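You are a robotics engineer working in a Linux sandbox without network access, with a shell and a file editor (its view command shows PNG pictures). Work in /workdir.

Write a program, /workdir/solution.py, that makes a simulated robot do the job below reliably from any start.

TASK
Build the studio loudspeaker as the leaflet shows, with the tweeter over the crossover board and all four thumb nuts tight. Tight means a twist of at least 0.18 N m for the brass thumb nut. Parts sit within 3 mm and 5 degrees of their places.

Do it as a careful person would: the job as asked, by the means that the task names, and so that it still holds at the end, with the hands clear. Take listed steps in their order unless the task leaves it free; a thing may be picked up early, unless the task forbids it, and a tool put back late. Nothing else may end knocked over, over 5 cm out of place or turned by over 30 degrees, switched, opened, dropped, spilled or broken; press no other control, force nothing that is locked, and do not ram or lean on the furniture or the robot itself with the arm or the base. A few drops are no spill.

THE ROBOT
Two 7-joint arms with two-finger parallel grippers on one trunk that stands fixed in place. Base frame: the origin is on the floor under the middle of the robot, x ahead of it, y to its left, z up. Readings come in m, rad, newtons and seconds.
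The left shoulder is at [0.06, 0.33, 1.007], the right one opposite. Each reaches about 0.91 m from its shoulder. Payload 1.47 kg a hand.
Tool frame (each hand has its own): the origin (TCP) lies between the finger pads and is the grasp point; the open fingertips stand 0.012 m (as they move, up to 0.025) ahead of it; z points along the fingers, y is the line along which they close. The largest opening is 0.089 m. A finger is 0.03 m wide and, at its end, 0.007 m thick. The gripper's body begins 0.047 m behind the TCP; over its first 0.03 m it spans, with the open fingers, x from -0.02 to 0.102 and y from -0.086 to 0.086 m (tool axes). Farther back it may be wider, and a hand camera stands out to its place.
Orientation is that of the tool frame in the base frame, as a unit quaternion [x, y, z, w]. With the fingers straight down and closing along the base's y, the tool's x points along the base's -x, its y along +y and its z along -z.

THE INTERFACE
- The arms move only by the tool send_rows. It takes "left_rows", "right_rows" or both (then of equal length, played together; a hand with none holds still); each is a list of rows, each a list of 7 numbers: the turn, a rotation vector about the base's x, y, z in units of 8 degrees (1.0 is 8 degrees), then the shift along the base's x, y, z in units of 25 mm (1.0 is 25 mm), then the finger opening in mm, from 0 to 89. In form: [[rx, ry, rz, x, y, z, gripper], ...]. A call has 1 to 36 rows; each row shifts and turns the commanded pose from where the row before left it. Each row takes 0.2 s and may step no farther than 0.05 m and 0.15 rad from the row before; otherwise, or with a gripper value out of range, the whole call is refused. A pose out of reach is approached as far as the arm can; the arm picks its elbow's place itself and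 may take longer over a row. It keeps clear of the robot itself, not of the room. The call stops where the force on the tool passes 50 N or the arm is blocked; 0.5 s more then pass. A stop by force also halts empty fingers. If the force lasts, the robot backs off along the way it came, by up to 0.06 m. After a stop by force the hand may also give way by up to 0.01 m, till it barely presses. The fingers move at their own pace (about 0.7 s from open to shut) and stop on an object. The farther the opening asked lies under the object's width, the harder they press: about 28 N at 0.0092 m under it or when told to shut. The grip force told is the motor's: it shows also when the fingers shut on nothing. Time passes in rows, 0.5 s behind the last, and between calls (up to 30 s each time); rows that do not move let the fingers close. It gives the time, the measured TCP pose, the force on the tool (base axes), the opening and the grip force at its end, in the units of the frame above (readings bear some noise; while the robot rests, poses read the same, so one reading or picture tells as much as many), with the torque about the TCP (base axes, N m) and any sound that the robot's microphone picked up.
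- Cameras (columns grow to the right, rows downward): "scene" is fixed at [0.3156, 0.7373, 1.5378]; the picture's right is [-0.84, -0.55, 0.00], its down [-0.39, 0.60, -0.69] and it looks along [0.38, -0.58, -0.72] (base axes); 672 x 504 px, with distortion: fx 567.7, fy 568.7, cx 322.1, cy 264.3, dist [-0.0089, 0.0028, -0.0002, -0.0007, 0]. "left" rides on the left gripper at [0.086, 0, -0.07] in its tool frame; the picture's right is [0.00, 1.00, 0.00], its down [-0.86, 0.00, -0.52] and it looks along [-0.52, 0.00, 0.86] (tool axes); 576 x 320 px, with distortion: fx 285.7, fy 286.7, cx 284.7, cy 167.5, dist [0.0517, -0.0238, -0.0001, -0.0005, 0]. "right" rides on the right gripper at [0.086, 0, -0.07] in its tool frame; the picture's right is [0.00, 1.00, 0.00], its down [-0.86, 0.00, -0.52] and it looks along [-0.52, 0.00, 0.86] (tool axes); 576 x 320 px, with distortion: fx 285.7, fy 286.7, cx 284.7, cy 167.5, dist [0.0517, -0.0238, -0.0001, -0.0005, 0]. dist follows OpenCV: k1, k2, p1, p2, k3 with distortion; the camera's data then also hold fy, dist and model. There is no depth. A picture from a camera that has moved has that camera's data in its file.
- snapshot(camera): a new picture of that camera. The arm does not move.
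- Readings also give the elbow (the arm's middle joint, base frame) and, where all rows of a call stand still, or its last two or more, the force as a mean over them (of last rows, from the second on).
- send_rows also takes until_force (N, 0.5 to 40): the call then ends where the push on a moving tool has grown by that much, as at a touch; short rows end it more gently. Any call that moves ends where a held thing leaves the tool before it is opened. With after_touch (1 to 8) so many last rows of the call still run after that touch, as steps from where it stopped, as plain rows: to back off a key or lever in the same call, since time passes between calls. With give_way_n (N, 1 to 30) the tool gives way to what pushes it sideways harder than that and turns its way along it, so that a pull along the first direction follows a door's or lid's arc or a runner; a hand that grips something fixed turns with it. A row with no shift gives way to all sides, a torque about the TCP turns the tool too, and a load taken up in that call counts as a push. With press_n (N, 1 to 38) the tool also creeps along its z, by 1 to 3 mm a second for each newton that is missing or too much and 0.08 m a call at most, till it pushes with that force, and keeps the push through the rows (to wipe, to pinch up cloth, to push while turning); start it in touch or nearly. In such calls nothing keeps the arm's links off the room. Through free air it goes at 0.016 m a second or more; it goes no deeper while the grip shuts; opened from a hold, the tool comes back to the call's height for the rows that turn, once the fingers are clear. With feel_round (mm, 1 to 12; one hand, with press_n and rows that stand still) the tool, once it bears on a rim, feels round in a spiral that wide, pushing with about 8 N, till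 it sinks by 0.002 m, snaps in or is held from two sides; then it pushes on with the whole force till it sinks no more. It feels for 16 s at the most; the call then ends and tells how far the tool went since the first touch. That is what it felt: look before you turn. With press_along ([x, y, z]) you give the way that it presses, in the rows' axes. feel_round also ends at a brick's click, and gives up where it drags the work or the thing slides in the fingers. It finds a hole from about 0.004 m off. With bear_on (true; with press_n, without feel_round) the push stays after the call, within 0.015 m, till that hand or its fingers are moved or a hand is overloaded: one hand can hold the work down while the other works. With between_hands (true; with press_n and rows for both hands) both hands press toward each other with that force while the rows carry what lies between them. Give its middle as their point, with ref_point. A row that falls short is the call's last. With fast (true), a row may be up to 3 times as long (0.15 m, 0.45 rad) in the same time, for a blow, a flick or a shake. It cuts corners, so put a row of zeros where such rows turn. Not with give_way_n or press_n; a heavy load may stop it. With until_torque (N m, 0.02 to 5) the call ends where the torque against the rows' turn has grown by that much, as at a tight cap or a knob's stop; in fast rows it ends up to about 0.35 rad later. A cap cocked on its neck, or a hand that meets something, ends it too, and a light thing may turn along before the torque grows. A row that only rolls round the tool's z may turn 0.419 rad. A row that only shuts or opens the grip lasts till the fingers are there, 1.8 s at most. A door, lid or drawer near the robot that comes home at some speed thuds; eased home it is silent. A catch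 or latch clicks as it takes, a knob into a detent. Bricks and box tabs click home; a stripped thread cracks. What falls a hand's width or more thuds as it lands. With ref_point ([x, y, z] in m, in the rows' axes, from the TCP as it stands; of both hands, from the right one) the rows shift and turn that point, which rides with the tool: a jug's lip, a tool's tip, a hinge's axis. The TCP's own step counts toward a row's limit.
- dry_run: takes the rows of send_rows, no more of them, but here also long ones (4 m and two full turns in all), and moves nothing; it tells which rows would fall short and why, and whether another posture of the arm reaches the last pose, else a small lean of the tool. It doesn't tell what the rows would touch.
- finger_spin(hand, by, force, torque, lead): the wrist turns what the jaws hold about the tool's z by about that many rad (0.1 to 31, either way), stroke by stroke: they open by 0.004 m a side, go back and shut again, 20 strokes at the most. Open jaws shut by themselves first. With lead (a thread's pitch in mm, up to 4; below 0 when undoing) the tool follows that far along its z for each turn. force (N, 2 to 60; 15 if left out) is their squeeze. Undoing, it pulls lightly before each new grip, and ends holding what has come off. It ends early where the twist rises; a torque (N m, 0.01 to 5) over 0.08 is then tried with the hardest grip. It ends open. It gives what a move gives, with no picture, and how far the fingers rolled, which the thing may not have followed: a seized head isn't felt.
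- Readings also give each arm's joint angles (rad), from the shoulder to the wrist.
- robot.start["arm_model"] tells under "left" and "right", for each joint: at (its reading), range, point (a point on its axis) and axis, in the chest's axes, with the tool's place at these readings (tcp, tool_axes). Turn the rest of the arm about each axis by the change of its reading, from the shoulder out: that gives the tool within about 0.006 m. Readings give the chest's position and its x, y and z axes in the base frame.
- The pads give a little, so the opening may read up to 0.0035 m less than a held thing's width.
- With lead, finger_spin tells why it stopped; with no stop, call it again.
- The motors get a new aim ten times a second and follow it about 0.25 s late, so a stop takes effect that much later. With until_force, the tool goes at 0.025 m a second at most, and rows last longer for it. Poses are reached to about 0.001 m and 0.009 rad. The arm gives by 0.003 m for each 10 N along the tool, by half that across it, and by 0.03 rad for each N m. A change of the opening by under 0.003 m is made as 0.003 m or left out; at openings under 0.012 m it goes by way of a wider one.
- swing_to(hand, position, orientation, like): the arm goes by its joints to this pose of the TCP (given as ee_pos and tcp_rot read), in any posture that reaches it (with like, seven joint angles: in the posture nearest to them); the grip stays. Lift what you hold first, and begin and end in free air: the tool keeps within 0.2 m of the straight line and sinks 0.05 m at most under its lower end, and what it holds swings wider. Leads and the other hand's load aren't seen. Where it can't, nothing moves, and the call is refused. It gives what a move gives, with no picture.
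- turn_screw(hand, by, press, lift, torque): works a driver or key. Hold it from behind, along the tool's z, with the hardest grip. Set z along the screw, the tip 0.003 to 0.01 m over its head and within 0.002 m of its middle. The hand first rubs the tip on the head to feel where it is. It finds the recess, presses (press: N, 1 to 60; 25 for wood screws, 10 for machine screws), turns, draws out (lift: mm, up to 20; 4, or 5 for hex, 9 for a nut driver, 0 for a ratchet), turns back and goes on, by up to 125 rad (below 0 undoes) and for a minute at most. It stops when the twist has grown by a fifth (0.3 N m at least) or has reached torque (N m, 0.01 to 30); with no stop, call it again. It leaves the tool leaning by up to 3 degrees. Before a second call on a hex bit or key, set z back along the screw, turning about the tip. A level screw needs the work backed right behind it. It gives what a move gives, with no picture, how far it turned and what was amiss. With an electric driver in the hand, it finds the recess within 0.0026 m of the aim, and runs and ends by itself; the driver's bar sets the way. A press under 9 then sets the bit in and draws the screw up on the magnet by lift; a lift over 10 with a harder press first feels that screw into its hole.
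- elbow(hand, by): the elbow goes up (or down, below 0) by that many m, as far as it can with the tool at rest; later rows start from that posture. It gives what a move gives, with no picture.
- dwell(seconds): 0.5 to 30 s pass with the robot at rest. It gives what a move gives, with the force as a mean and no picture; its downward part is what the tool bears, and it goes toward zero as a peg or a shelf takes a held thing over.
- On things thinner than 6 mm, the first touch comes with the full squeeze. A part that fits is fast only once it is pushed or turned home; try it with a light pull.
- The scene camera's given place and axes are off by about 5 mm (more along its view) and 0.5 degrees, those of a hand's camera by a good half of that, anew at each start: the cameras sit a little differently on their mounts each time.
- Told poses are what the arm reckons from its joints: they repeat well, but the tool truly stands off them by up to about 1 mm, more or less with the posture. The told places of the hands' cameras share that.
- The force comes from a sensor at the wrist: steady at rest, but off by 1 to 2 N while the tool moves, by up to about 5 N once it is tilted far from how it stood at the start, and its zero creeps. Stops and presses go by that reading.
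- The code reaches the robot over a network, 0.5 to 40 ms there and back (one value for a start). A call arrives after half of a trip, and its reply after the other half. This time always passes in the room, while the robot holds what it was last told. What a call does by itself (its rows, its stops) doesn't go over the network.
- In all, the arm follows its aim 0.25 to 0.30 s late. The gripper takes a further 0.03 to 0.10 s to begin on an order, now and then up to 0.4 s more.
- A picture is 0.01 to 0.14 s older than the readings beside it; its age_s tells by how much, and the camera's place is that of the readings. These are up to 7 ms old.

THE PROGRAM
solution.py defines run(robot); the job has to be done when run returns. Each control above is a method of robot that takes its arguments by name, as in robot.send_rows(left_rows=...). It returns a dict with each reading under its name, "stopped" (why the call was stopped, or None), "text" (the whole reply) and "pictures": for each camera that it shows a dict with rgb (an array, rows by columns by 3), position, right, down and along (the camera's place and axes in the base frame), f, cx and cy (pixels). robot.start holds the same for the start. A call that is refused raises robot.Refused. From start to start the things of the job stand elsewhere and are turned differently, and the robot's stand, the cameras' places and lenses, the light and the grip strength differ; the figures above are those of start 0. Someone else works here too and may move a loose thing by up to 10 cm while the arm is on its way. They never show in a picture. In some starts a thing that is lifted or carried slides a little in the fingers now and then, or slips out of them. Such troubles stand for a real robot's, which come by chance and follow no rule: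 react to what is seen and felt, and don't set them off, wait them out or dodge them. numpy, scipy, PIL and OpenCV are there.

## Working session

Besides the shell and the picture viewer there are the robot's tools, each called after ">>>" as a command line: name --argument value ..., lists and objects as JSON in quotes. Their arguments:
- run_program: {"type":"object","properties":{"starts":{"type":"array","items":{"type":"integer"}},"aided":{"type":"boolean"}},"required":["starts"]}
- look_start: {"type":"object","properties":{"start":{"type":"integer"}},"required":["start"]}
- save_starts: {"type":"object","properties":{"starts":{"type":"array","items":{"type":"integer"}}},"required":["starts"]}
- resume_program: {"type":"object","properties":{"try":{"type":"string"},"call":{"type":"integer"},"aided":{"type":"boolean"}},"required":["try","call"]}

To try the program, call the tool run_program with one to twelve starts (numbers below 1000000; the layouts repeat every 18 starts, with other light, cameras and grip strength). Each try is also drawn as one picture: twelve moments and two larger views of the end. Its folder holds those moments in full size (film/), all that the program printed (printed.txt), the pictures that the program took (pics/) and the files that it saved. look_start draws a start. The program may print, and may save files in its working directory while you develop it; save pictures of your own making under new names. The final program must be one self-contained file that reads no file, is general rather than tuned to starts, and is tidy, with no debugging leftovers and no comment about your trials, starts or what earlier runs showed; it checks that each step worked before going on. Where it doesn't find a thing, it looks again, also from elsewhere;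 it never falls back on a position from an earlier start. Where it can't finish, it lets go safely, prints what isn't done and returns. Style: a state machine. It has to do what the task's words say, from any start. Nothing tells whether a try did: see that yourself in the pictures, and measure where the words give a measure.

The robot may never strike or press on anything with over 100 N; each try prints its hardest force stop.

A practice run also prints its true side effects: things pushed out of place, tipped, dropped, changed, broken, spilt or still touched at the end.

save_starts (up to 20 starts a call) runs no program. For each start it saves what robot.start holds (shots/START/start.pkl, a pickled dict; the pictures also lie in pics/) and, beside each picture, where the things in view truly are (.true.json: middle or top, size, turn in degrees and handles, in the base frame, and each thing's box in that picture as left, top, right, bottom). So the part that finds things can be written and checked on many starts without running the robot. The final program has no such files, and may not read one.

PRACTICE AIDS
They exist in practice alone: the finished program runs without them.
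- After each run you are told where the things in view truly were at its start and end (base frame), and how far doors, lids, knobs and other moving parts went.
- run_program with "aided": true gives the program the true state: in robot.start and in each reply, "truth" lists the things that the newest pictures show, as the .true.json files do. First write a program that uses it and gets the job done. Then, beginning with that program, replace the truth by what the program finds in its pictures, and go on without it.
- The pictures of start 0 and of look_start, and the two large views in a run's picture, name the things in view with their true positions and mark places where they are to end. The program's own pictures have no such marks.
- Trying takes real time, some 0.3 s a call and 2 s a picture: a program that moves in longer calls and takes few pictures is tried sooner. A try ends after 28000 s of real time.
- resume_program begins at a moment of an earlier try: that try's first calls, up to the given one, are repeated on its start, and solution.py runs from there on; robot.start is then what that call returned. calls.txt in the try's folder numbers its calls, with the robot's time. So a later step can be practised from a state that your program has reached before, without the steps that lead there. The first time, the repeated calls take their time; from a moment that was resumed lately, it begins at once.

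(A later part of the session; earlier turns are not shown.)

>>> run_program --starts '[37,39,45]' --aided true

```text
start 37: the program ran to its end; ended at 640 s after 357 calls; force stops 0; side effects: none; picture: runs/029_start37/film.png
truly, at the start (base frame, m): crossover board middle [0.563, 0.32, 0.769], turned -90.0 degrees; damping block middle [0.55, -0.114, 0.767], turned 35.0 degrees; baffle board middle [0.735, 0.395, 0.774], turned -90.0 degrees; woofer middle [0.578, 0.558, 0.784], turned 56.0 degrees; tweeter middle [0.521, -0.256, 0.769], turned 6.0 degrees; bass port tube middle [0.559, 0.13, 0.78], turned 169.0 degrees; loudspeaker face plate middle [0.735, -0.155, 0.772], turned -90.0 degrees; brass thumb nut middle [0.53, 0.181, 0.761], turned -176.0 degrees; brass thumb nut middle [0.535, 0.064, 0.761], turned -94.0 degrees; brass thumb nut middle [0.564, -0.011, 0.761], turned 148.0 degrees; brass thumb nut middle [0.595, -0.29, 0.761], turned -57.0 degrees; loudspeaker kit board middle [0.655, 0.12, 0.754], turned -90.0 degrees; loudspeaker cabinet middle [0.717, 0.12, 0.814], turned -90.0 degrees
truly, at the end (base frame, m): baffle board middle [0.598, 0.107, 0.844], turned -90.0 degrees; woofer middle [0.599, 0.145, 0.842], turned 10.0 degrees; tweeter middle [0.621, 0.051, 0.847], turned 26.0 degrees; bass port tube middle [0.565, 0.051, 0.836], turned 154.0 degrees; loudspeaker face plate middle [0.598, 0.106, 0.857], turned -90.0 degrees; brass thumb nut middle [0.621, -0.089, 0.761], turned 169.0 degrees; brass thumb nut middle [0.591, -0.059, 0.761], turned -143.0 degrees; brass thumb nut middle [0.502, -0.179, 0.761], turned 134.0 degrees; brass thumb nut middle [0.595, -0.29, 0.761], turned -57.0 degrees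; loudspeaker cabinet middle [0.598, 0.106, 0.814], turned -90.0 degrees; loudspeaker kit board middle [0.655, 0.12, 0.754], turned -90.0 degrees; blue patch lead middle [0.805, 0.739, 0.743]; loudspeaker leaflet middle [1.0, 0.024, 0.873], turned -78.0 degrees
[97] set_down: the held thing has slipped out
calls 357 pics 92 cpu 69

start 39: the program ran to its end; ended at 806 s after 416 calls; force stops 0; side effects: none; picture: runs/029_start39/film.png
truly, at the start (base frame, m): crossover board middle [0.504, 0.233, 0.769], turned 174.0 degrees; damping block middle [0.535, -0.027, 0.767], turned 79.0 degrees; baffle board middle [0.735, 0.295, 0.774], turned -90.0 degrees; woofer middle [0.564, 0.439, 0.784], turned 75.0 degrees; tweeter middle [0.578, -0.363, 0.769], turned 87.0 degrees; bass port tube middle [0.521, 0.142, 0.78], turned -154.0 degrees; loudspeaker face plate middle [0.735, -0.255, 0.772], turned -90.0 degrees; brass thumb nut middle [0.604, 0.261, 0.761], turned 152.0 degrees; brass thumb nut middle [0.564, 0.047, 0.761], turned 37.0 degrees; brass thumb nut middle [0.618, -0.11, 0.761], turned 3.0 degrees; brass thumb nut middle [0.589, 0.155, 0.761], turned -115.0 degrees; loudspeaker kit board middle [0.655, 0.02, 0.754], turned -90.0 degrees; loudspeaker cabinet middle [0.717, 0.02, 0.814], turned -90.0 degrees
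truly, at the end (base frame, m): crossover board middle [0.638, -0.055, 0.781], turned 90.0 degrees; baffle board middle [0.637, -0.002, 0.844], turned -89.0 degrees; woofer middle [0.637, 0.036, 0.842], turned 31.0 degrees; tweeter middle [0.661, -0.058, 0.847], turned 117.0 degrees; bass port tube middle [0.605, -0.059, 0.836], turned -168.0 degrees; loudspeaker face plate middle [0.637, -0.002, 0.857], turned -90.0 degrees; brass thumb nut middle [0.604, 0.261, 0.761], turned 152.0 degrees; brass thumb nut middle [0.517, -0.205, 0.761], turned -9.0 degrees; brass thumb nut middle [0.592, -0.249, 0.761], turned 15.0 degrees; brass thumb nut middle [0.589, 0.155, 0.761], turned -115.0 degrees; loudspeaker cabinet middle [0.637, -0.002, 0.814], turned -90.0 degrees; loudspeaker kit board middle [0.655, 0.02, 0.754], turned -90.0 degrees; blue patch lead middle [0.805, 0.639, 0.743]; loudspeaker leaflet middle [0.976, 0.05, 0.873], turned -93.0 degrees; blue patch plug middle [0.781, 0.767, 0.747], turned -9.0 degrees
[160] fit: the held thing has slipped out
[205] set_down: the held thing has slipped out
[378] fit: the held thing has slipped out
calls 416 pics 113 cpu 114

start 45: the program ran to its end; ended at 717 s after 376 calls; force stops 0; side effects: none; picture: runs/029_start45/film.png
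truly, at the start (base frame, m): crossover board middle [0.55, 0.186, 0.769], turned 57.0 degrees; damping block middle [0.536, -0.21, 0.767], turned -149.0 degrees; baffle board middle [0.735, 0.245, 0.774], turned -90.0 degrees; woofer middle [0.571, 0.4, 0.784], turned 121.0 degrees; tweeter middle [0.52, -0.368, 0.769], turned 81.0 degrees; bass port tube middle [0.509, -0.048, 0.78], turned 145.0 degrees; loudspeaker face plate middle [0.735, -0.305, 0.772], turned -90.0 degrees; brass thumb nut middle [0.506, 0.012, 0.761], turned -139.0 degrees; brass thumb nut middle [0.592, -0.301, 0.761], turned -39.0 degrees; brass thumb nut middle [0.516, 0.282, 0.761], turned -111.0 degrees; brass thumb nut middle [0.6, 0.01, 0.761], turned 33.0 degrees
truly, at the end (base frame, m): baffle board middle [0.636, -0.047, 0.844], turned -90.0 degrees; woofer middle [0.636, -0.009, 0.842], turned 77.0 degrees; tweeter middle [0.659, -0.103, 0.847], turned 95.0 degrees; bass port tube middle [0.604, -0.103, 0.836], turned 131.0 degrees; loudspeaker face plate middle [0.635, -0.047, 0.857], turned -90.0 degrees; brass thumb nut middle [0.506, 0.012, 0.761], turned -139.0 degrees; brass thumb nut middle [0.592, -0.301, 0.761], turned -39.0 degrees; brass thumb nut middle [0.501, 0.105, 0.761], turned -88.0 degrees; loudspeaker cabinet middle [0.636, -0.047, 0.814], turned -90.0 degrees; loudspeaker kit board middle [0.655, -0.03, 0.754], turned -90.0 degrees; blue patch lead middle [0.805, 0.589, 0.743]; blue patch plug middle [0.781, 0.717, 0.747], turned -9.0 degrees; blue patch plug middle [0.829, 0.717, 0.747], turned -165.0 degrees
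[267] fit: the held thing has slipped out
[292] fit: the held thing has slipped out
[336] fit: the held thing has slipped out
calls 376 pics 100 cpu 102
```

```bash
cd /workdir && ls && wc -l src/*.py && cat build.py && ls runs | tail -5
```

```text
build.py
dev
my
pics
runs
shots
solution.py
src
start0
   106 src/10_geometry.py
   337 src/12_parts.py
   185 src/20_hand.py
   306 src/30_vision.py
   156 src/40_bench.py
   134 src/45_finder.py
   357 src/50_plan.py
   546 src/60_job.py
  2127 total
"""build.py final | dev [extra.py] [--resume RUN CALL]"""
import os,sys,glob,pickle,zlib,base64,re
src=''.join(open(f).read() for f in sorted(glob.glob('/workdir/src/*.py')))
a=sys.argv[1:]
if a[0]=='final':
    src=''.join(l for l in src.splitlines(True) if not l.rstrip().endswith('#D'))
else:
    src+=open('/workdir/dev/trace.py').read()+open('/workdir/dev/wrap.py').read()
    if '--resume' in a:
        i=a.index('--resume'); run,call=a[i+1],int(a[i+2]); a=a[:i]
        S=pickle.load(open(f'/workdir/runs/{run}/states.pkl','rb')); key=[k for k in S if k[0]==call and k[1].startswith(os.environ.get('S',''))][0]
        n=int(re.search(r'start(\d+)',run).group(1))%18
        st=pickle.load(open(f'/workdir/shots/{n}/start.pkl','rb')); st={k:v for k,v in st.items() if k!='pictures'}
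        src+=f"RESUME = {base64.b64encode(zlib.compress(pickle.dumps((call,st,S[key])))).decode()!r}\n"; print(key)
    for f in a[1:]: src+=open(f).read()
open('/workdir/solution.py','w').write(src); compile(src,'s','exec')
027_start53
028_start46
029_start37
029_start39
029_start45
```

```bash
cd /workdir && cat src/60_job.py
```

```text
# ------------------------------------------------------------- the state machine

class State(Enum):
    SURVEY = auto()
    SEARCH = auto()
    CHOOSE = auto()
    TAKE = auto()
    SLIDE = auto()
    SET_DOWN = auto()
    FIT = auto()
    PRESS = auto()
    CHECK = auto()
    RUN_DOWN = auto()
    TIGHTEN = auto()
    RECOVER = auto()
    FINISH = auto()
    DONE = auto()


LOOK_DOWN = attitude(0, CAMERA_TILT, 0)
OVERVIEWS = ((0.105, 0.10), (-0.08, 0.12), (-0.08, 0.36), (0.09, 0.36))    # ahead of the board's middle, and aside
GOOD_FIT = 0.55
# How far a thing may be off what is known of it: three shifts and three turns.
ON_THE_BOARD = np.array([0.01, 0.01, 0.6 * MM, FIXED, FIXED, 0.1])
JUST_LIFTED = np.array([0.4 * MM, 0.5 * MM, 0.15 * MM, 0.002, 0.004, 0.01])
HELD_STILL = np.array([0.05 * MM, 0.1 * MM, 0.05 * MM, FIXED, FIXED, FIXED])
SLID_IN_THE_FINGERS = np.array([3 * MM, 0.3 * MM, 4 * MM, 0.005, 0.08, 0.01])
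ON_ITS_STUD = np.array([2 * MM, 2 * MM, 4 * MM, FIXED, FIXED, FIXED])

SQUEEZE = 0.012              # how far under a thing's width the fingers are sent
RUN_DOWN_GAP = 0.8 * MM      # a nut is left this loose until all four are on, or the face plate would tilt
NEARLY_DOWN = 2.2 * MM
TWISTS = (0.26, 0.23, 0.21)  # N m; the lower ones where the fingers slip before the first is reached
CROSSWISE = (0, 3, 1, 2)
MOST_TROUBLES, MOST_STEPS = 16, 400


class Assembly:
    def __init__(self, robot):
        self.robot = robot
        self.hands = [Hand(robot, "left"), Hand(robot, "right")]
        self.hand = self.hands[0]        # the one that is at work
        self.bench = Bench()
        self.move = None
        self.overviews = []
        self.steps = 0
        self.searches = 0
        self.troubles = 0
        self.tightenings = 0
        self.tight_in_a_row = 0
        self.state = State.SURVEY

    def run(self):
        steps = {State.SURVEY: self.survey, State.SEARCH: self.search, State.CHOOSE: self.choose,
                 State.TAKE: self.take, State.SLIDE: self.slide, State.SET_DOWN: self.set_down,
                 State.FIT: self.fit, State.PRESS: self.press, State.CHECK: self.check,
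                 State.RUN_DOWN: self.run_down, State.TIGHTEN: self.tighten,
                 State.RECOVER: self.recover, State.FINISH: self.finish}
        while self.state is not State.DONE:
            checkpoint(self)  #D
            self.steps += 1
            try:
                self.state = steps[self.state]()
            except (Trouble, self.robot.Refused, ValueError) as trouble:
                if isinstance(trouble, ValueError): say(__import__("traceback").format_exc()[-900:])  #D
                print(f"{self.state.name.lower()}: {trouble}")
                self.troubles += 1
                if self.state is State.FINISH:
                    self.state = State.DONE
                else:
                    self.state = State.RECOVER if self.troubles < MOST_TROUBLES + 4 else State.FINISH

    # -- states

    def survey(self):
        """Finds the kit, and learns from the two plates how each camera sits on its hand."""
        bench, pictures, self.overviews = self.bench, [], []
        for hand in self.hands:
            hand.straighten()
            for y in np.array([0.08, 0.27, 0.43]) + 0.02 * self.troubles:
                hand.go(Pose(np.array([0.58 + 0.02 * self.troubles, y * hand.sign, hand.drawn_in.p[2]]), LOOK_DOWN))
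                pictures.append(hand.picture())
        overhead = Overhead(pictures, (0.68, 0), (0.27, 0.68))
        height = min(np.arange(0.62, 0.88, 0.01), key=lambda z: overhead.disagreement("board", z))
        plates = [bench.part(kind) for kind in (BAFFLE, FACE_PLATE)]
        for plate in plates:
            plate.pose = first(guess for _, guess in overhead.candidates(plate.kind, height))
        if not all(plate.pose for plate in plates):
            raise Trouble("the plates are not in sight")
        plates.sort(key=lambda plate: -plate.pose.p[1])
        for hand, plate in zip(self.hands, plates):
            self.overviews += self.calibrate(hand, plate, [picture for picture in pictures if picture.hand is hand])
        height = np.mean([plate.pose.p[2] for plate in plates]) - PLATE_RISER
        guesses = [Pose.flat(*plate.pose.p[:2], height, wrap(plate.pose.yaw, np.pi)) @ place(-80, -275 * hand.sign, 0)
                   for hand, plate in zip(self.hands, plates)]
        fit = max((fit_edges(KIT_BOARD, guess, pictures, screens=bench.screens()) for guess in guesses),
                  key=lambda fit: fit.quality)
        trace("board", fit.pose.p, fit.pose.yaw, fit.quality)  #D
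        if fit.quality < 0.6 * GOOD_FIT:
            raise Trouble("the kit board is not in sight")
        bench.board.pose = fit.pose
        search_bench(bench, self.overviews)
        return State.SEARCH

    def search(self):
        """Looks closely where a missing part is suspected, or else over the bench from two more places."""
        bench = self.bench
        if not bench.missing:
            self.overviews, self.searches = [], 0
            return State.CHOOSE
        suspected = [part for part in bench.missing if part.look_at is not None]
        if suspected and bench.cabinet not in bench.missing:
            self.look_around(suspected[0])
            return State.SEARCH
        if self.searches == 2 * len(OVERVIEWS):
            return State.FINISH
        ahead, aside = OVERVIEWS[self.searches % len(OVERVIEWS)] + 0.04 * np.array([1, -1]) * (self.searches >= len(OVERVIEWS))
        self.searches += 1
        for hand in self.hands:
            self.travel(hand, hand.nearest(Pose(bench.board.pose.apply((ahead, aside * hand.sign, 0.26)), LOOK_DOWN)))
            self.overviews.append(hand.picture())
        search_bench(bench, self.overviews)
        return State.SEARCH

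    def choose(self):
        """Decides on the next move: making room first, then the leaflet's steps in their order."""
        bench, self.move = self.bench, None
        if self.troubles > MOST_TROUBLES or self.steps > MOST_STEPS:
            return State.FINISH
        if bench.missing:
            return State.SEARCH
        if any(part.gap > NEARLY_DOWN for part in bench.parts):
            return State.RUN_DOWN
        if not bench.loose:
            return State.FINISH if self.all_tight or self.tightenings >= 32 else State.TIGHTEN
        part = bench.due[0]
        if part.kind in PLATES and part.presses < 3 and bench.seat_taken(part.kind, part.pose, loosely=True):
            return State.PRESS
        self.move = plan_next(bench, self.hands)
        if not self.move:
            self.troubles += 3
            for part in bench.loose:
                if part in bench.due or part.pose.tilt > 5 * DEG:
                    part.lose(part.middle)
            raise Trouble("no way to go on was found")
        trace(describe(self.move))  #D
        return State.TAKE

    def take(self):
        """Looks at the thing again from above and from close by, then grips it."""
        bench, move = self.bench, self.move
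        hand, thing, kind = move.hand, move.thing, move.thing.kind
        if abs(hand.readings["joint angles"][2]) > MOST_TWIST:
            trace("  twisted", np.array(hand.readings["joint angles"]))  #D
            self.travel(hand, hand.drawn_in)
            hand.straighten()
        if move.seat and kind in PLATES:
            self.travel(hand, lifted(bench, move, move.target))
            self.look_at_work([hand.picture()])
        self.travel(hand, lifted(bench, move, thing.pose))
        pictures = [hand.picture()]
        if not self.look_again(thing, pictures):
            return State.CHOOSE
        hand.opening_aim = move.grip.width + move.grip.play
        up, clearance = approach(move)
        hand.play([hand.aim] * 2)
        hand.go(*hand.downward((thing.pose @ move.grasp).shifted(clearance * up)), speed=0.025)
        pictures.append(hand.picture())
        if not self.look_again(thing, pictures):
            return State.CHOOSE
        tool = thing.pose @ move.grasp
        hand.settle(tool.shifted(clearance * up), 0.7 * MM)
        if hand.lower(clearance, 5, up) > 3 * MM:
            raise Trouble(f"the fingers met something on their way to the {kind.name}")
        across = hand.pose.R[:, 1]
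        move.grasp = thing.pose.shifted(across * ((hand.pose.p - tool.p) @ across)).inverse() @ hand.pose
        hand.set_opening(move.grip.width - SQUEEZE)
        trace("  grip", hand.opening, hand.readings["grip_force"], hand.force, (hand.pose.p - tool.p) / MM, np.array(hand.readings["joint angles"][:3]))  #D
        if not self.holds():
            raise Trouble(f"the fingers did not close on the {kind.name}")
        if move.route:
            return State.SLIDE
        move.held, thing.failed, thing.doubts = True, (), 0
        hand.go(hand.aim.raised(0.012), speed=0.006)
        return State.FIT if move.seat else State.SET_DOWN

    def slide(self):
        """Draws the cabinet over the board by its near wall."""
        move, hand, cabinet = self.move, self.hand, self.bench.cabinet
        start = hand.aim
        stopped = hand.move(*(start.shifted(pose.p - move.route[0].p) for pose in move.route[1:]),
                            speed=0.005, until_force=20)
        trace("  slid", stopped, hand.force)  #D
        end = hand.pose @ move.grasp.inverse()
        self.bench.put_cabinet(Pose.flat(*end.p[:2], cabinet.pose.p[2], end.yaw))
        cabinet.relays += 1
        self.let_go(0.02)
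        self.look_again(cabinet, [hand.picture()])
        if stopped:
            raise Trouble("the cabinet met something on its way")
        return State.CHOOSE

    def set_down(self):
        """Puts the held thing on the board."""
        move, hand, thing = self.move, self.hand, self.move.thing
        self.carry((move.target @ move.grasp).raised(0.015))
        self.look_at_load(JUST_LIFTED)
        hand.go(*hand.downward((move.target @ move.grasp).raised(0.010)), speed=0.015)
        left = hand.lower(0.014, 2.5)
        trace("  set down", left, hand.force)  #D
        thing.pose = move.target
        thing.relays += 1
        self.let_go(move.grip.play)
        self.look_again(thing, [hand.picture()])
        return State.CHOOSE

    def fit(self):
        """Lines the held part up with its place and lowers it home; it is let go only there."""
        move, thing = self.move, self.move.thing
        for _ in range(3):
            self.carry(lifted(self.bench, move, move.target))
            self.line_up()
            if self.insert():
                self.bench.seat(thing, move.seat)
                self.let_go(RELEASE_PLAY)
                return State.CHOOSE if thing.kind is NUT else State.CHECK
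        raise Trouble(f"the {thing.kind.name} does not go into its place")

    def press(self):
        """A plate hangs on its studs: the fingertips press lightly on its high side and ease it round."""
        bench, plate = self.bench, self.bench.due[0]
        plate.presses += 1
        spot = max(plate.pose.apply(PRESS_SPOTS + UP * plate.kind.height), key=lambda point: point[2])
        hand = self.nearer_hand(spot)
        tool = Pose(spot + UP * tip_ahead(NEARLY_SHUT), attitude(bearing(spot - hand.shoulder)))
        self.travel(hand, tool.at_height(bench.safe_height + 0.035), NEARLY_SHUT)
        hand.go(tool.raised(0.006), speed=0.015)
        hand.lower(0.02, 3)
        hand.feel_down()
        self.withdraw()
        bench.seat(plate, plate.kind.seat)
        return State.CHECK

    def check(self):
        """Looks from all sides whether the newest part sits in its place."""
        bench, thing = self.bench, [part for part in self.bench.parts if part.seat][-1]
        seat, top = thing.seat, thing.pose.apply(UP * thing.kind.height)
        pictures = self.pictures_of(self.hand, top, 3, 0.17)
        if thing.kind not in PLATES:
            self.look_at_work(pictures)
        fit = fit_edges(thing.kind, thing.pose, pictures, IN_ITS_SEAT, screens=bench.screens(thing))
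        trace("  check", round(fit.quality, 2), fit.count, (thing.pose.inverse() @ fit.pose).p / MM, turn_vector((thing.pose.inverse() @ fit.pose).R) / DEG)  #D
        for picture in pictures: shown(picture, thing.kind, fit.pose, bench.screens(thing))  #D
        thing.seat = None
        if fit.quality > GOOD_FIT and bench.seat_taken(thing.kind, fit.pose):
            bench.seat(thing, seat)
        else:
            print(f"check: the {thing.kind.name} does not seem to sit in its place")
            thing.lose(top)
        return State.CHOOSE

    def run_down(self):
        """Spins a nut that was put on its stud down to just over the face plate."""
        nut = max(self.bench.parts, key=lambda part: part.gap)
        pose = self.look_at_nut(nut)
        if nut.gap > NEARLY_DOWN:
            self.screw(pose, min(nut.gap, THREAD_LENGTH) - RUN_DOWN_GAP)
        return State.CHOOSE

    def tighten(self):
        """Tightens one nut. They are taken crosswise, round after round, since each can ease the others."""
        seat = NUT_SEATS[CROSSWISE[self.tightenings % 4]]
        nut = next(part for part in self.bench.parts if part.seat is seat)
        in_a_row, self.tight_in_a_row = self.tight_in_a_row, 0
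        self.tightenings += 1
        pose = self.look_at_nut(nut)
        if self.screw(pose, max(nut.gap, 0) + 2 * THREAD_PITCH, torque=TWISTS[min(nut.slips, 2)]):
            self.tight_in_a_row = in_a_row + (nut.gap < NEARLY_DOWN)
        else:
            nut.slips += 1
        return State.CHOOSE

    def recover(self):
        """Puts back what the hand still holds, or else frees the hand and has the thing looked for."""
        hand, move = self.hand, self.move
        if not self.bench.board.pose:
            return State.SURVEY if self.troubles < 3 else State.FINISH
        hand.aim = hand.pose
        if move and move.held and self.holds() and move.target is not move.thing.pose:
            move.seat, move.target = None, move.thing.pose
            return State.SET_DOWN
        self.give_up_move()
        return State.CHOOSE

    def finish(self):
        """Tells what is not done, and takes the hands away."""
        for part in self.bench.loose:
            print(f"not done: the {part.kind.name} is not in its place")
        if not self.all_tight:
            print("not done: the thumb nuts are not all tight")
        if self.bench.board.pose:
            self.give_up_move()
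            for hand in self.hands:
                self.travel(hand, hand.parked)
        return State.DONE

    @property
    def all_tight(self):
        return self.tightenings >= 12 and self.tight_in_a_row >= 8

    # -- moving

    def nearer_hand(self, point):
        return max(self.hands, key=lambda hand: hand.spare_reach(Pose(point, attitude(bearing(point - hand.shoulder)))))

    def travel(self, hand, target, opening=WIDE_OPEN):
        """Moves an empty hand over everything to the target, with the other hand out of its way."""
        other = self.hand
        if other is not hand and norm(other.aim.p - other.parked.p) > 0.01:
            other.go(*self.over_everything(other, other.parked))
        self.hand, way = hand, self.over_everything(hand, target)
        if norm(way[0].p - hand.aim.p) > 5 * MM:
            hand.go(way.pop(0))
        hand.opening_aim = opening
        hand.go(*way)

    def carry(self, target):
        way = low_way(self.bench, self.move, target)
        trace("  carry", " ".join(f"{(lowest(self.move, tool @ self.move.grasp.inverse()) - self.bench.board.pose.p[2]) / MM:.0f}" for tool in way[::3]))  #D
        if way[0].p[2] > self.hand.aim.p[2] + 2 * MM:
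            self.hand.go(way[0], speed=0.02)
        self.hand.go(*way[1:], target, speed=0.026)

    def over_everything(self, hand, target):
        lowest = hand.aim.apply(hand_skin(round(hand.opening_aim, 3)))[:, 2].min()
        start = hand.aim.raised(max(self.bench.safe_height - lowest, 0))
        if start.p[2] > target.p[2]:
            return [start, hand.nearest(target.at_height(start.p[2])), target]
        return [start, hand.nearest(start.at_height(min(target.p[2], start.p[2] + 0.04))), target]

    def holds(self):
        return abs(self.hand.opening - self.move.grip.width) < 0.6 * SQUEEZE + 2 * MM

    def let_go(self, play):
        self.move.held = False
        self.hand.set_opening(max(self.hand.opening, self.move.grip.width) + play)
        self.withdraw()

    def give_up_move(self):
        """Gives up the move at hand: what is held is lowered onto whatever is under it, and the hand is freed."""
        hand, move = self.hand, self.move
        if move and move.held and self.holds():
            hand.lower(hand.pose.p[2] - self.bench.board.pose.p[2], 3)
        if move and move.held:
            move.thing.lose((hand.pose @ move.grasp.inverse()).apply(move.thing.kind.centre))
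        elif move and move.thing.pose and not move.thing.seat:
            move.thing.failed += ((move.thing.pose @ move.grasp).R,)
            move.thing.lose(move.thing.middle)
        self.move = None
        hand.set_opening(hand.opening + RELEASE_PLAY)
        self.withdraw()

    def withdraw(self):
        hand = self.hand
        hand.go(hand.aim.raised(0.02), speed=0.008)
        hand.go(self.over_everything(hand, hand.aim)[0], speed=0.025)
        hand.set_opening(WIDE_OPEN)

    def line_up(self):
        """Brings the held part to just over its place, by pictures that show them both."""
        move, hand, kind = self.move, self.hand, self.move.thing.kind
        pictures = []
        for _ in range(5):
            pictures.append(self.look_at_load(HELD_STILL if pictures else JUST_LIFTED))
            if kind not in PLATES and len(pictures) <= 2:
                self.look_at_work(pictures)
            seat = self.bench.cabinet.pose @ move.seat
            move.target = min(turned(kind, seat), key=lambda pose: abs(wrap(pose.yaw - move.target.yaw)))
            tool = (move.target @ move.grasp).raised(kind.entry + 5 * MM)
            miss, twist = tool.p - hand.pose.p, turn_vector(tool.R @ hand.pose.R.T)
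            trace("  align", miss / MM, twist / DEG)  #D
            if abs(miss[2]) < 2 * MM and norm(miss[:2]) < 0.5 * MM and norm(twist) < 0.6 * DEG:
                return
            hand.go(*hand.downward(tool), speed=0.015)
            hand.settle(tool, 0.3 * MM)

    def insert(self):
        """Lowers the held part, feeling for the way in if it meets a rim. Returns whether it went home."""
        move, hand = self.move, self.hand
        deepest, deep_enough = (move.target @ move.grasp).p[2] + MM * np.array(move.thing.kind.let_go)
        hand.lower(hand.pose.p[2] - deepest, 4)
        trace("  short by", (hand.pose.p[2] - (move.target @ move.grasp).p[2]) / MM, hand.force, (hand.pose.p - (move.target @ move.grasp).p)[:2] / MM)  #D
        if hand.pose.p[2] > deep_enough:
            hand.feel_down()
            trace("  felt; short by", (hand.pose.p[2] - (move.target @ move.grasp).p[2]) / MM, hand.force, (hand.pose.p - (move.target @ move.grasp).p)[:2] / MM)  #D
        if not self.holds():
            raise Trouble(f"the {move.thing.kind.name} has slipped out")
        return hand.pose.p[2] < deep_enough

    def screw(self, pose, travel, **limit):
        """Screws the nut at `pose` down by `travel` at most. Returns whether the twist rose to the limit."""
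        hand, angle = self.hand, 2 * np.pi * travel / THREAD_PITCH
        grip = nut_grip(hand, pose)
        hand.opening_aim = NUT.grips[0].width + 0.014
        hand.play([hand.aim] * 2)
        hand.settle(grip.raised(0.014), 0.4 * MM)
        if hand.lower(0.014, 5) > 3 * MM:
            raise Trouble("the fingers met something on their way to a nut")
        for _ in range(3):
            reply = hand.spin(min(angle, 31), lead=THREAD_PITCH / MM, **limit)
            trace("  spun", reply["fingers rolled"], reply["strokes"], limit, hand.readings["wrist_torque"], (hand.pose.p - grip.p) / MM, reply["t"])  #D
            angle -= reply["fingers rolled"]
            if reply["stopped"] or angle < 0.5:
                break
        hand.go(hand.aim.raised(0.025), speed=0.01)
        hand.unwind()
        return "torque asked" in (reply["stopped"] or "")

    # -- looking

    def calibrate(self, hand, plate, pictures):
        """Solves for the error of a camera's mount together with a plate's pose. Returns the pictures used."""
        free = [0.02, 0.02, 0.02, FIXED, FIXED, 0.3]
        plate.pose = fit_edges(plate.kind, plate.pose, pictures, free, spans=(9, 7, 5, 3)).pose
        for heading, lean, back, up in ((-90, 0, 0.025, 0.13), (0, 28, 0, 0.12), (0, 0, 0.025, 0.11), (90, 0, 0.025, 0.13)):
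            view = Pose(plate.pose.p + (-back, 0, up), attitude(heading * DEG * hand.sign, lean * DEG, 0))
            hand.go(hand.nearest(view))
            pictures.append(hand.picture())
        hand.go(hand.aim.at_height(hand.parked.p[2] - 0.06).shifted((-0.06, 0, 0)), hand.parked)
        fit = fit_edges(plate.kind, plate.pose, pictures, [*free[:3], 0.004, 0.004, 0.3],
                        spans=(12, 9, 7, 5, 3, 2, 2), calibrate=True)
        trace("calibrated", fit.quality, fit.pose.p, hand.mount_error / MM)  #D
        if fit.quality < GOOD_FIT:
            raise Trouble(f"the {plate.kind.name} is not where it seemed to be")
        plate.pose = plate.rails = Pose.flat(*fit.pose.p, fit.pose.yaw)
        return pictures

    def pictures_of(self, hand, point, count, distance):
        pictures = []
        for tool in viewpoints(self.bench, hand, point, count, distance):
            self.travel(hand, tool)
            pictures.append(hand.picture())
        return pictures

    def look_around(self, part):
        """Looks from all sides for a part near where it is suspected, and again from closer by if that leaves doubt."""
        bench, kind = self.bench, part.kind
        point, part.look_at = part.look_at, None
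        for distance, reach, enough in ((0.21, 0.18, SURE), (0.15, 0.06, LIKELY)):
            point = np.r_[point[:2], bench.top(point) + 0.015]
            pictures = self.pictures_of(self.nearer_hand(point), point, 4, distance + kind.radius)
            note_drop(part, point, pictures)  #D
            sighting = pictures and Finder(bench, part, pictures).find(point, (reach, reach), may_lean=True)
            if not sighting:
                return
            trace("  found", sighting.how, round(sighting.confidence, 2), sighting.pose.p, round(sighting.pose.tilt / DEG))  #D
            for picture in pictures[:1]: shown(picture, kind, sighting.pose, bench.screens(part))  #D
            point, aimed_at = sighting.pose.apply(kind.centre), point
            if sighting.confidence > enough and norm((point - aimed_at)[:2]) < 0.06:
                break
        else:
            return
        part.pose, seat = sighting.pose, part in bench.due and bench.seat_taken(kind, sighting.pose)
        if seat:
            bench.seat(part, seat)
        for other in bench.loose:
            if other is not part and other.pose and norm(other.middle - point) < 0.1 + kind.radius:
                fit = fit_edges(other.kind, other.pose, pictures, ON_THE_BOARD, screens=bench.screens(other))
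                trace("  neighbour", other.kind.name, round(fit.quality, 2), fit.count, (fit.pose.p - other.pose.p) / MM)  #D
                if fit.count > 60 and fit.quality < 0.5 * GOOD_FIT:
                    other.lose(other.middle)

    def look_again(self, thing, pictures):
        """Refines where a thing lies. Returns whether it is still where it was thought to be."""
        bench, old = self.bench, thing.pose
        fit = fit_edges(thing.kind, old, pictures, ON_THE_BOARD, screens=bench.screens(thing), spans=(10, 7, 5, 3, 2))
        trace("  look again", round(fit.quality, 2), round(fit.worst, 2), fit.count, (fit.pose.p - old.p) / MM, round(wrap(fit.pose.yaw - old.yaw) / DEG, 2))  #D
        shown(pictures[-1], thing.kind, fit.pose, bench.screens(thing))  #D
        if min(fit.quality, fit.worst / 0.7) < GOOD_FIT * 0.85 ** thing.doubts:
            thing.doubts += 1
            thing.lose(thing.middle)
            return False
        thing.pose = fit.pose
        if thing is bench.cabinet:
            bench.put_cabinet(fit.pose)
        return norm(fit.pose.p - old.p) < 6 * MM

    def look_at_load(self, freedom):
        """Takes a picture and measures in it how the held thing sits in the fingers."""
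        move, kind, picture = self.move, self.move.thing.kind, self.hand.picture()
        if not self.holds():
            raise Trouble(f"the {kind.name} has slipped out")
        tool, screens = picture.tool, self.bench.screens(move.thing)
        expected = tool @ move.grasp.inverse()
        fit = fit_edges(kind, expected, [picture], freedom, tool.R, screens, spans=(5, 3, 2, 2))
        slid = max((fit_edges(kind, expected.raised(-drop), [picture], SLID_IN_THE_FINGERS, tool.R, screens, (10, 7, 5, 3, 2, 2))
                    for drop in (0, 3 * MM, 7 * MM)), key=lambda fit: fit.quality)
        far = norm(fit.pose.apply(kind.middle) - expected.apply(kind.middle)) > 1.8 * MM
        for f in (fit, slid): trace("  load", round(f.quality, 2), f.count, tool.R.T @ (f.pose.apply(kind.middle) - expected.apply(kind.middle)) / MM, tool.R.T @ turn_vector(f.pose.R @ expected.R.T) / DEG)  #D
        if slid.quality > max(fit.quality + (0 if far else 0.2), GOOD_FIT):
            fit = slid
            trace("  SLID")  #D
        shown(picture, kind, fit.pose, screens)  #D
        if fit.quality > GOOD_FIT:
            move.grasp = fit.pose.inverse() @ tool
        picture.load = [(tool @ move.grasp.inverse(), kind.solids)]
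        return picture

    def look_at_work(self, pictures):
        """Measures where the cabinet stands, by the uppermost edges of what is built."""
        bench, top = self.bench, self.bench.uppermost
        screens = bench.screens(top, *(part for part in bench.loose if self.move and part is self.move.thing))
        fit = fit_edges(top.kind, top.pose, pictures, ON_THE_BOARD, screens=screens, spans=(10, 7, 5, 3, 2))
        trace("  work", round(fit.quality, 2), fit.count, (fit.pose.p - top.pose.p) / MM, round(wrap(fit.pose.yaw - top.pose.yaw) / DEG, 2))  #D
        shown(pictures[-1], top.kind, fit.pose, screens)  #D
        if fit.count > 40 and fit.quality > GOOD_FIT:
            bench.put_cabinet(fit.pose @ top.pose.inverse() @ bench.cabinet.pose)
        elif fit.count > 100 and fit.quality < 0.6 * GOOD_FIT:
            bench.cabinet.lose(top.pose.p)
            raise Trouble("the cabinet is not where it was")

    def look_at_nut(self, nut):
        """Measures from two sides how high a nut stands on its stud. Returns its pose, with a hand over it."""
        bench, pictures = self.bench, []
        hand = self.nearer_hand(nut.middle)
        over = nut_grip(hand, nut.pose).at_height(bench.safe_height + 0.022)
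        inward = np.sign(wrap(bearing(bench.cabinet.pose.p - over.p) - bearing(over.p - hand.shoulder)))
        for aside in (-100 * DEG * inward, 0):
            self.travel(hand, Pose(over.p, turn(aside * UP) @ over.R), 0.06)
            pictures.append(hand.picture())
        self.look_at_work(pictures)
        fit = max((fit_edges(NUT, nut.pose.raised(gap), pictures, ON_ITS_STUD, screens=bench.screens(nut, bench.cabinet))
                   for gap in (0, 3 * MM, 6 * MM, 12 * MM)), key=lambda fit: fit.quality)
        trace("  nut", round(fit.quality, 2), round(fit.worst, 2), fit.count, (fit.pose.p - nut.pose.p) / MM)  #D
        for picture in pictures: shown(picture, NUT, fit.pose)  #D
        if fit.quality < 0.7 * GOOD_FIT or norm((fit.pose.p - nut.pose.p)[:2]) > 4 * MM:
            nut.lose(nut.middle)
            raise Trouble("a nut is not on its stud")
        nut.gap = fit.pose.p[2] - nut.pose.p[2]
        return fit.pose


def run(robot):
    Assembly(robot).run()
```

```bash
cd /workdir && python3 build.py final && cp solution.py my/final_a.py && wc solution.py && python3 -m pyflakes solution.py 2>&1 | head; grep -n "say(\|trace(\|shown(\|checkpoint\|note_drop\|self\.all\b" solution.py | head
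```

```text
  2093  12646 105256 solution.py
python3.13: No module named pyflakes
```

>>> run_program --starts '[56,60,62]'

```text
start 56: the program ran to its end; ended at 1963 s after 647 calls; force stops 0; side effects: none; picture: runs/030_start56/film.png
truly, at the start (base frame, m): crossover board middle [0.583, -0.094, 0.769], turned 168.0 degrees; damping block middle [0.587, -0.244, 0.767], turned -63.0 degrees; baffle board middle [0.735, 0.245, 0.774], turned -90.0 degrees; woofer middle [0.527, 0.392, 0.784], turned -106.0 degrees; tweeter middle [0.579, -0.451, 0.769], turned -84.0 degrees; bass port tube middle [0.488, -0.051, 0.78], turned -11.0 degrees; loudspeaker face plate middle [0.735, -0.305, 0.772], turned -90.0 degrees; brass thumb nut middle [0.542, 0.025, 0.761], turned -63.0 degrees; brass thumb nut middle [0.483, -0.235, 0.761], turned -159.0 degrees; brass thumb nut middle [0.762, -0.17, 0.761], turned 91.0 degrees; brass thumb nut middle [0.492, -0.191, 0.761], turned 8.0 degrees; loudspeaker kit board middle [0.655, -0.03, 0.754], turned -90.0 degrees; loudspeaker cabinet middle [0.717, -0.03, 0.814], turned -90.0 degrees
truly, at the end (base frame, m): baffle board middle [0.611, -0.056, 0.844], turned -91.0 degrees; woofer middle [0.612, -0.019, 0.842], turned -152.0 degrees; bass port tube middle [0.578, -0.111, 0.836], turned -27.0 degrees; loudspeaker face plate middle [0.611, -0.056, 0.857], turned -91.0 degrees; brass thumb nut middle [0.555, -0.151, 0.87], turned 149.0 degrees; brass thumb nut middle [0.556, 0.041, 0.87], turned 101.0 degrees; blue patch lead middle [0.805, 0.589, 0.743]; blue patch plug middle [0.781, 0.717, 0.747], turned -9.0 degrees; blue patch plug middle [0.829, 0.717, 0.747], turned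 -165.0 degrees; cassette pack middle [0.725, -0.8, 0.775], turned -87.0 degrees; effects pedal box middle [0.637, -0.82, 0.764], turned -94.0 degrees

start 60: the program ran to its end; ended at 1955 s after 676 calls; force stops 0; side effects: none; picture: runs/030_start60/film.png
truly, at the start (base frame, m): crossover board middle [0.572, 0.241, 0.769], turned -40.0 degrees; damping block middle [0.603, -0.339, 0.767], turned -23.0 degrees; baffle board middle [0.735, 0.295, 0.774], turned -90.0 degrees; woofer middle [0.544, 0.448, 0.784], turned 119.0 degrees; tweeter middle [0.498, -0.348, 0.769], turned 123.0 degrees; bass port tube middle [0.52, 0.135, 0.78], turned -10.0 degrees; loudspeaker face plate middle [0.735, -0.255, 0.772], turned -90.0 degrees; brass thumb nut middle [0.867, 0.048, 0.749], turned -158.0 degrees; brass thumb nut middle [0.523, -0.125, 0.761], turned -99.0 degrees; brass thumb nut middle [0.489, -0.036, 0.761], turned -159.0 degrees; brass thumb nut middle [0.483, -0.249, 0.761], turned 132.0 degrees; loudspeaker kit board middle [0.655, 0.02, 0.754], turned -90.0 degrees; loudspeaker cabinet middle [0.717, 0.02, 0.814], turned -90.0 degrees
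truly, at the end (base frame, m): baffle board middle [0.637, -0.002, 0.844], turned -90.0 degrees; woofer middle [0.637, 0.036, 0.842], turned 74.0 degrees; loudspeaker face plate middle [0.638, -0.002, 0.857], turned -90.0 degrees; brass thumb nut middle [0.581, 0.094, 0.87], turned -32.0 degrees; blue patch lead middle [0.805, 0.639, 0.743]; cassette pack middle [0.725, -0.75, 0.775], turned -87.0 degrees; effects pedal box middle [0.637, -0.77, 0.764], turned -94.0 degrees; address label middle [0.87, -0.71, 0.815], turned -90.0 degrees

start 62: the program ran to its end; ended at 1989 s after 705 calls; force stops 0; side effects: none; picture: runs/030_start62/film.png
truly, at the start (base frame, m): crossover board middle [0.509, 0.29, 0.769], turned 169.0 degrees; damping block middle [0.53, -0.246, 0.767], turned 157.0 degrees; baffle board middle [0.735, 0.345, 0.774], turned -90.0 degrees; woofer middle [0.565, 0.41, 0.784], turned -90.0 degrees; tweeter middle [0.522, -0.051, 0.769], turned 77.0 degrees; bass port tube middle [0.59, 0.043, 0.78], turned 78.0 degrees; loudspeaker face plate middle [0.735, -0.205, 0.772], turned -90.0 degrees; brass thumb nut middle [0.502, 0.143, 0.761], turned -25.0 degrees; brass thumb nut middle [0.615, -0.196, 0.761], turned 64.0 degrees; brass thumb nut middle [0.844, 0.045, 0.752], turned 86.0 degrees; brass thumb nut middle [0.526, 0.015, 0.761], turned 162.0 degrees; loudspeaker kit board middle [0.655, 0.07, 0.754], turned -90.0 degrees; loudspeaker cabinet middle [0.717, 0.07, 0.814], turned -90.0 degrees
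truly, at the end (base frame, m): woofer middle [0.628, 0.061, 0.842], turned -135.0 degrees; tweeter middle [0.651, -0.033, 0.847], turned 92.0 degrees; bass port tube middle [0.594, -0.032, 0.836], turned 140.0 degrees; loudspeaker face plate middle [0.628, 0.023, 0.857], turned -90.0 degrees; brass thumb nut middle [0.685, 0.119, 0.87], turned -162.0 degrees; brass thumb nut middle [0.573, 0.12, 0.87], turned 142.0 degrees; cassette pack middle [0.725, -0.7, 0.775], turned -87.0 degrees; effects pedal box middle [0.637, -0.72, 0.764], turned -94.0 degrees; blue patch lead middle [0.805, 0.689, 0.743]
```

```bash
cd /workdir; for s in 56 60 62; do echo == $s; cat runs/030_start$s/printed.txt | head -20; ls runs/030_start$s | head -20; done
```

```text
== 56
calls.txt
film
film.png
pics
printed.txt
solution.py
== 60
calls.txt
film
film.png
pics
printed.txt
solution.py
== 62
calls.txt
film
film.png
pics
printed.txt
solution.py
```

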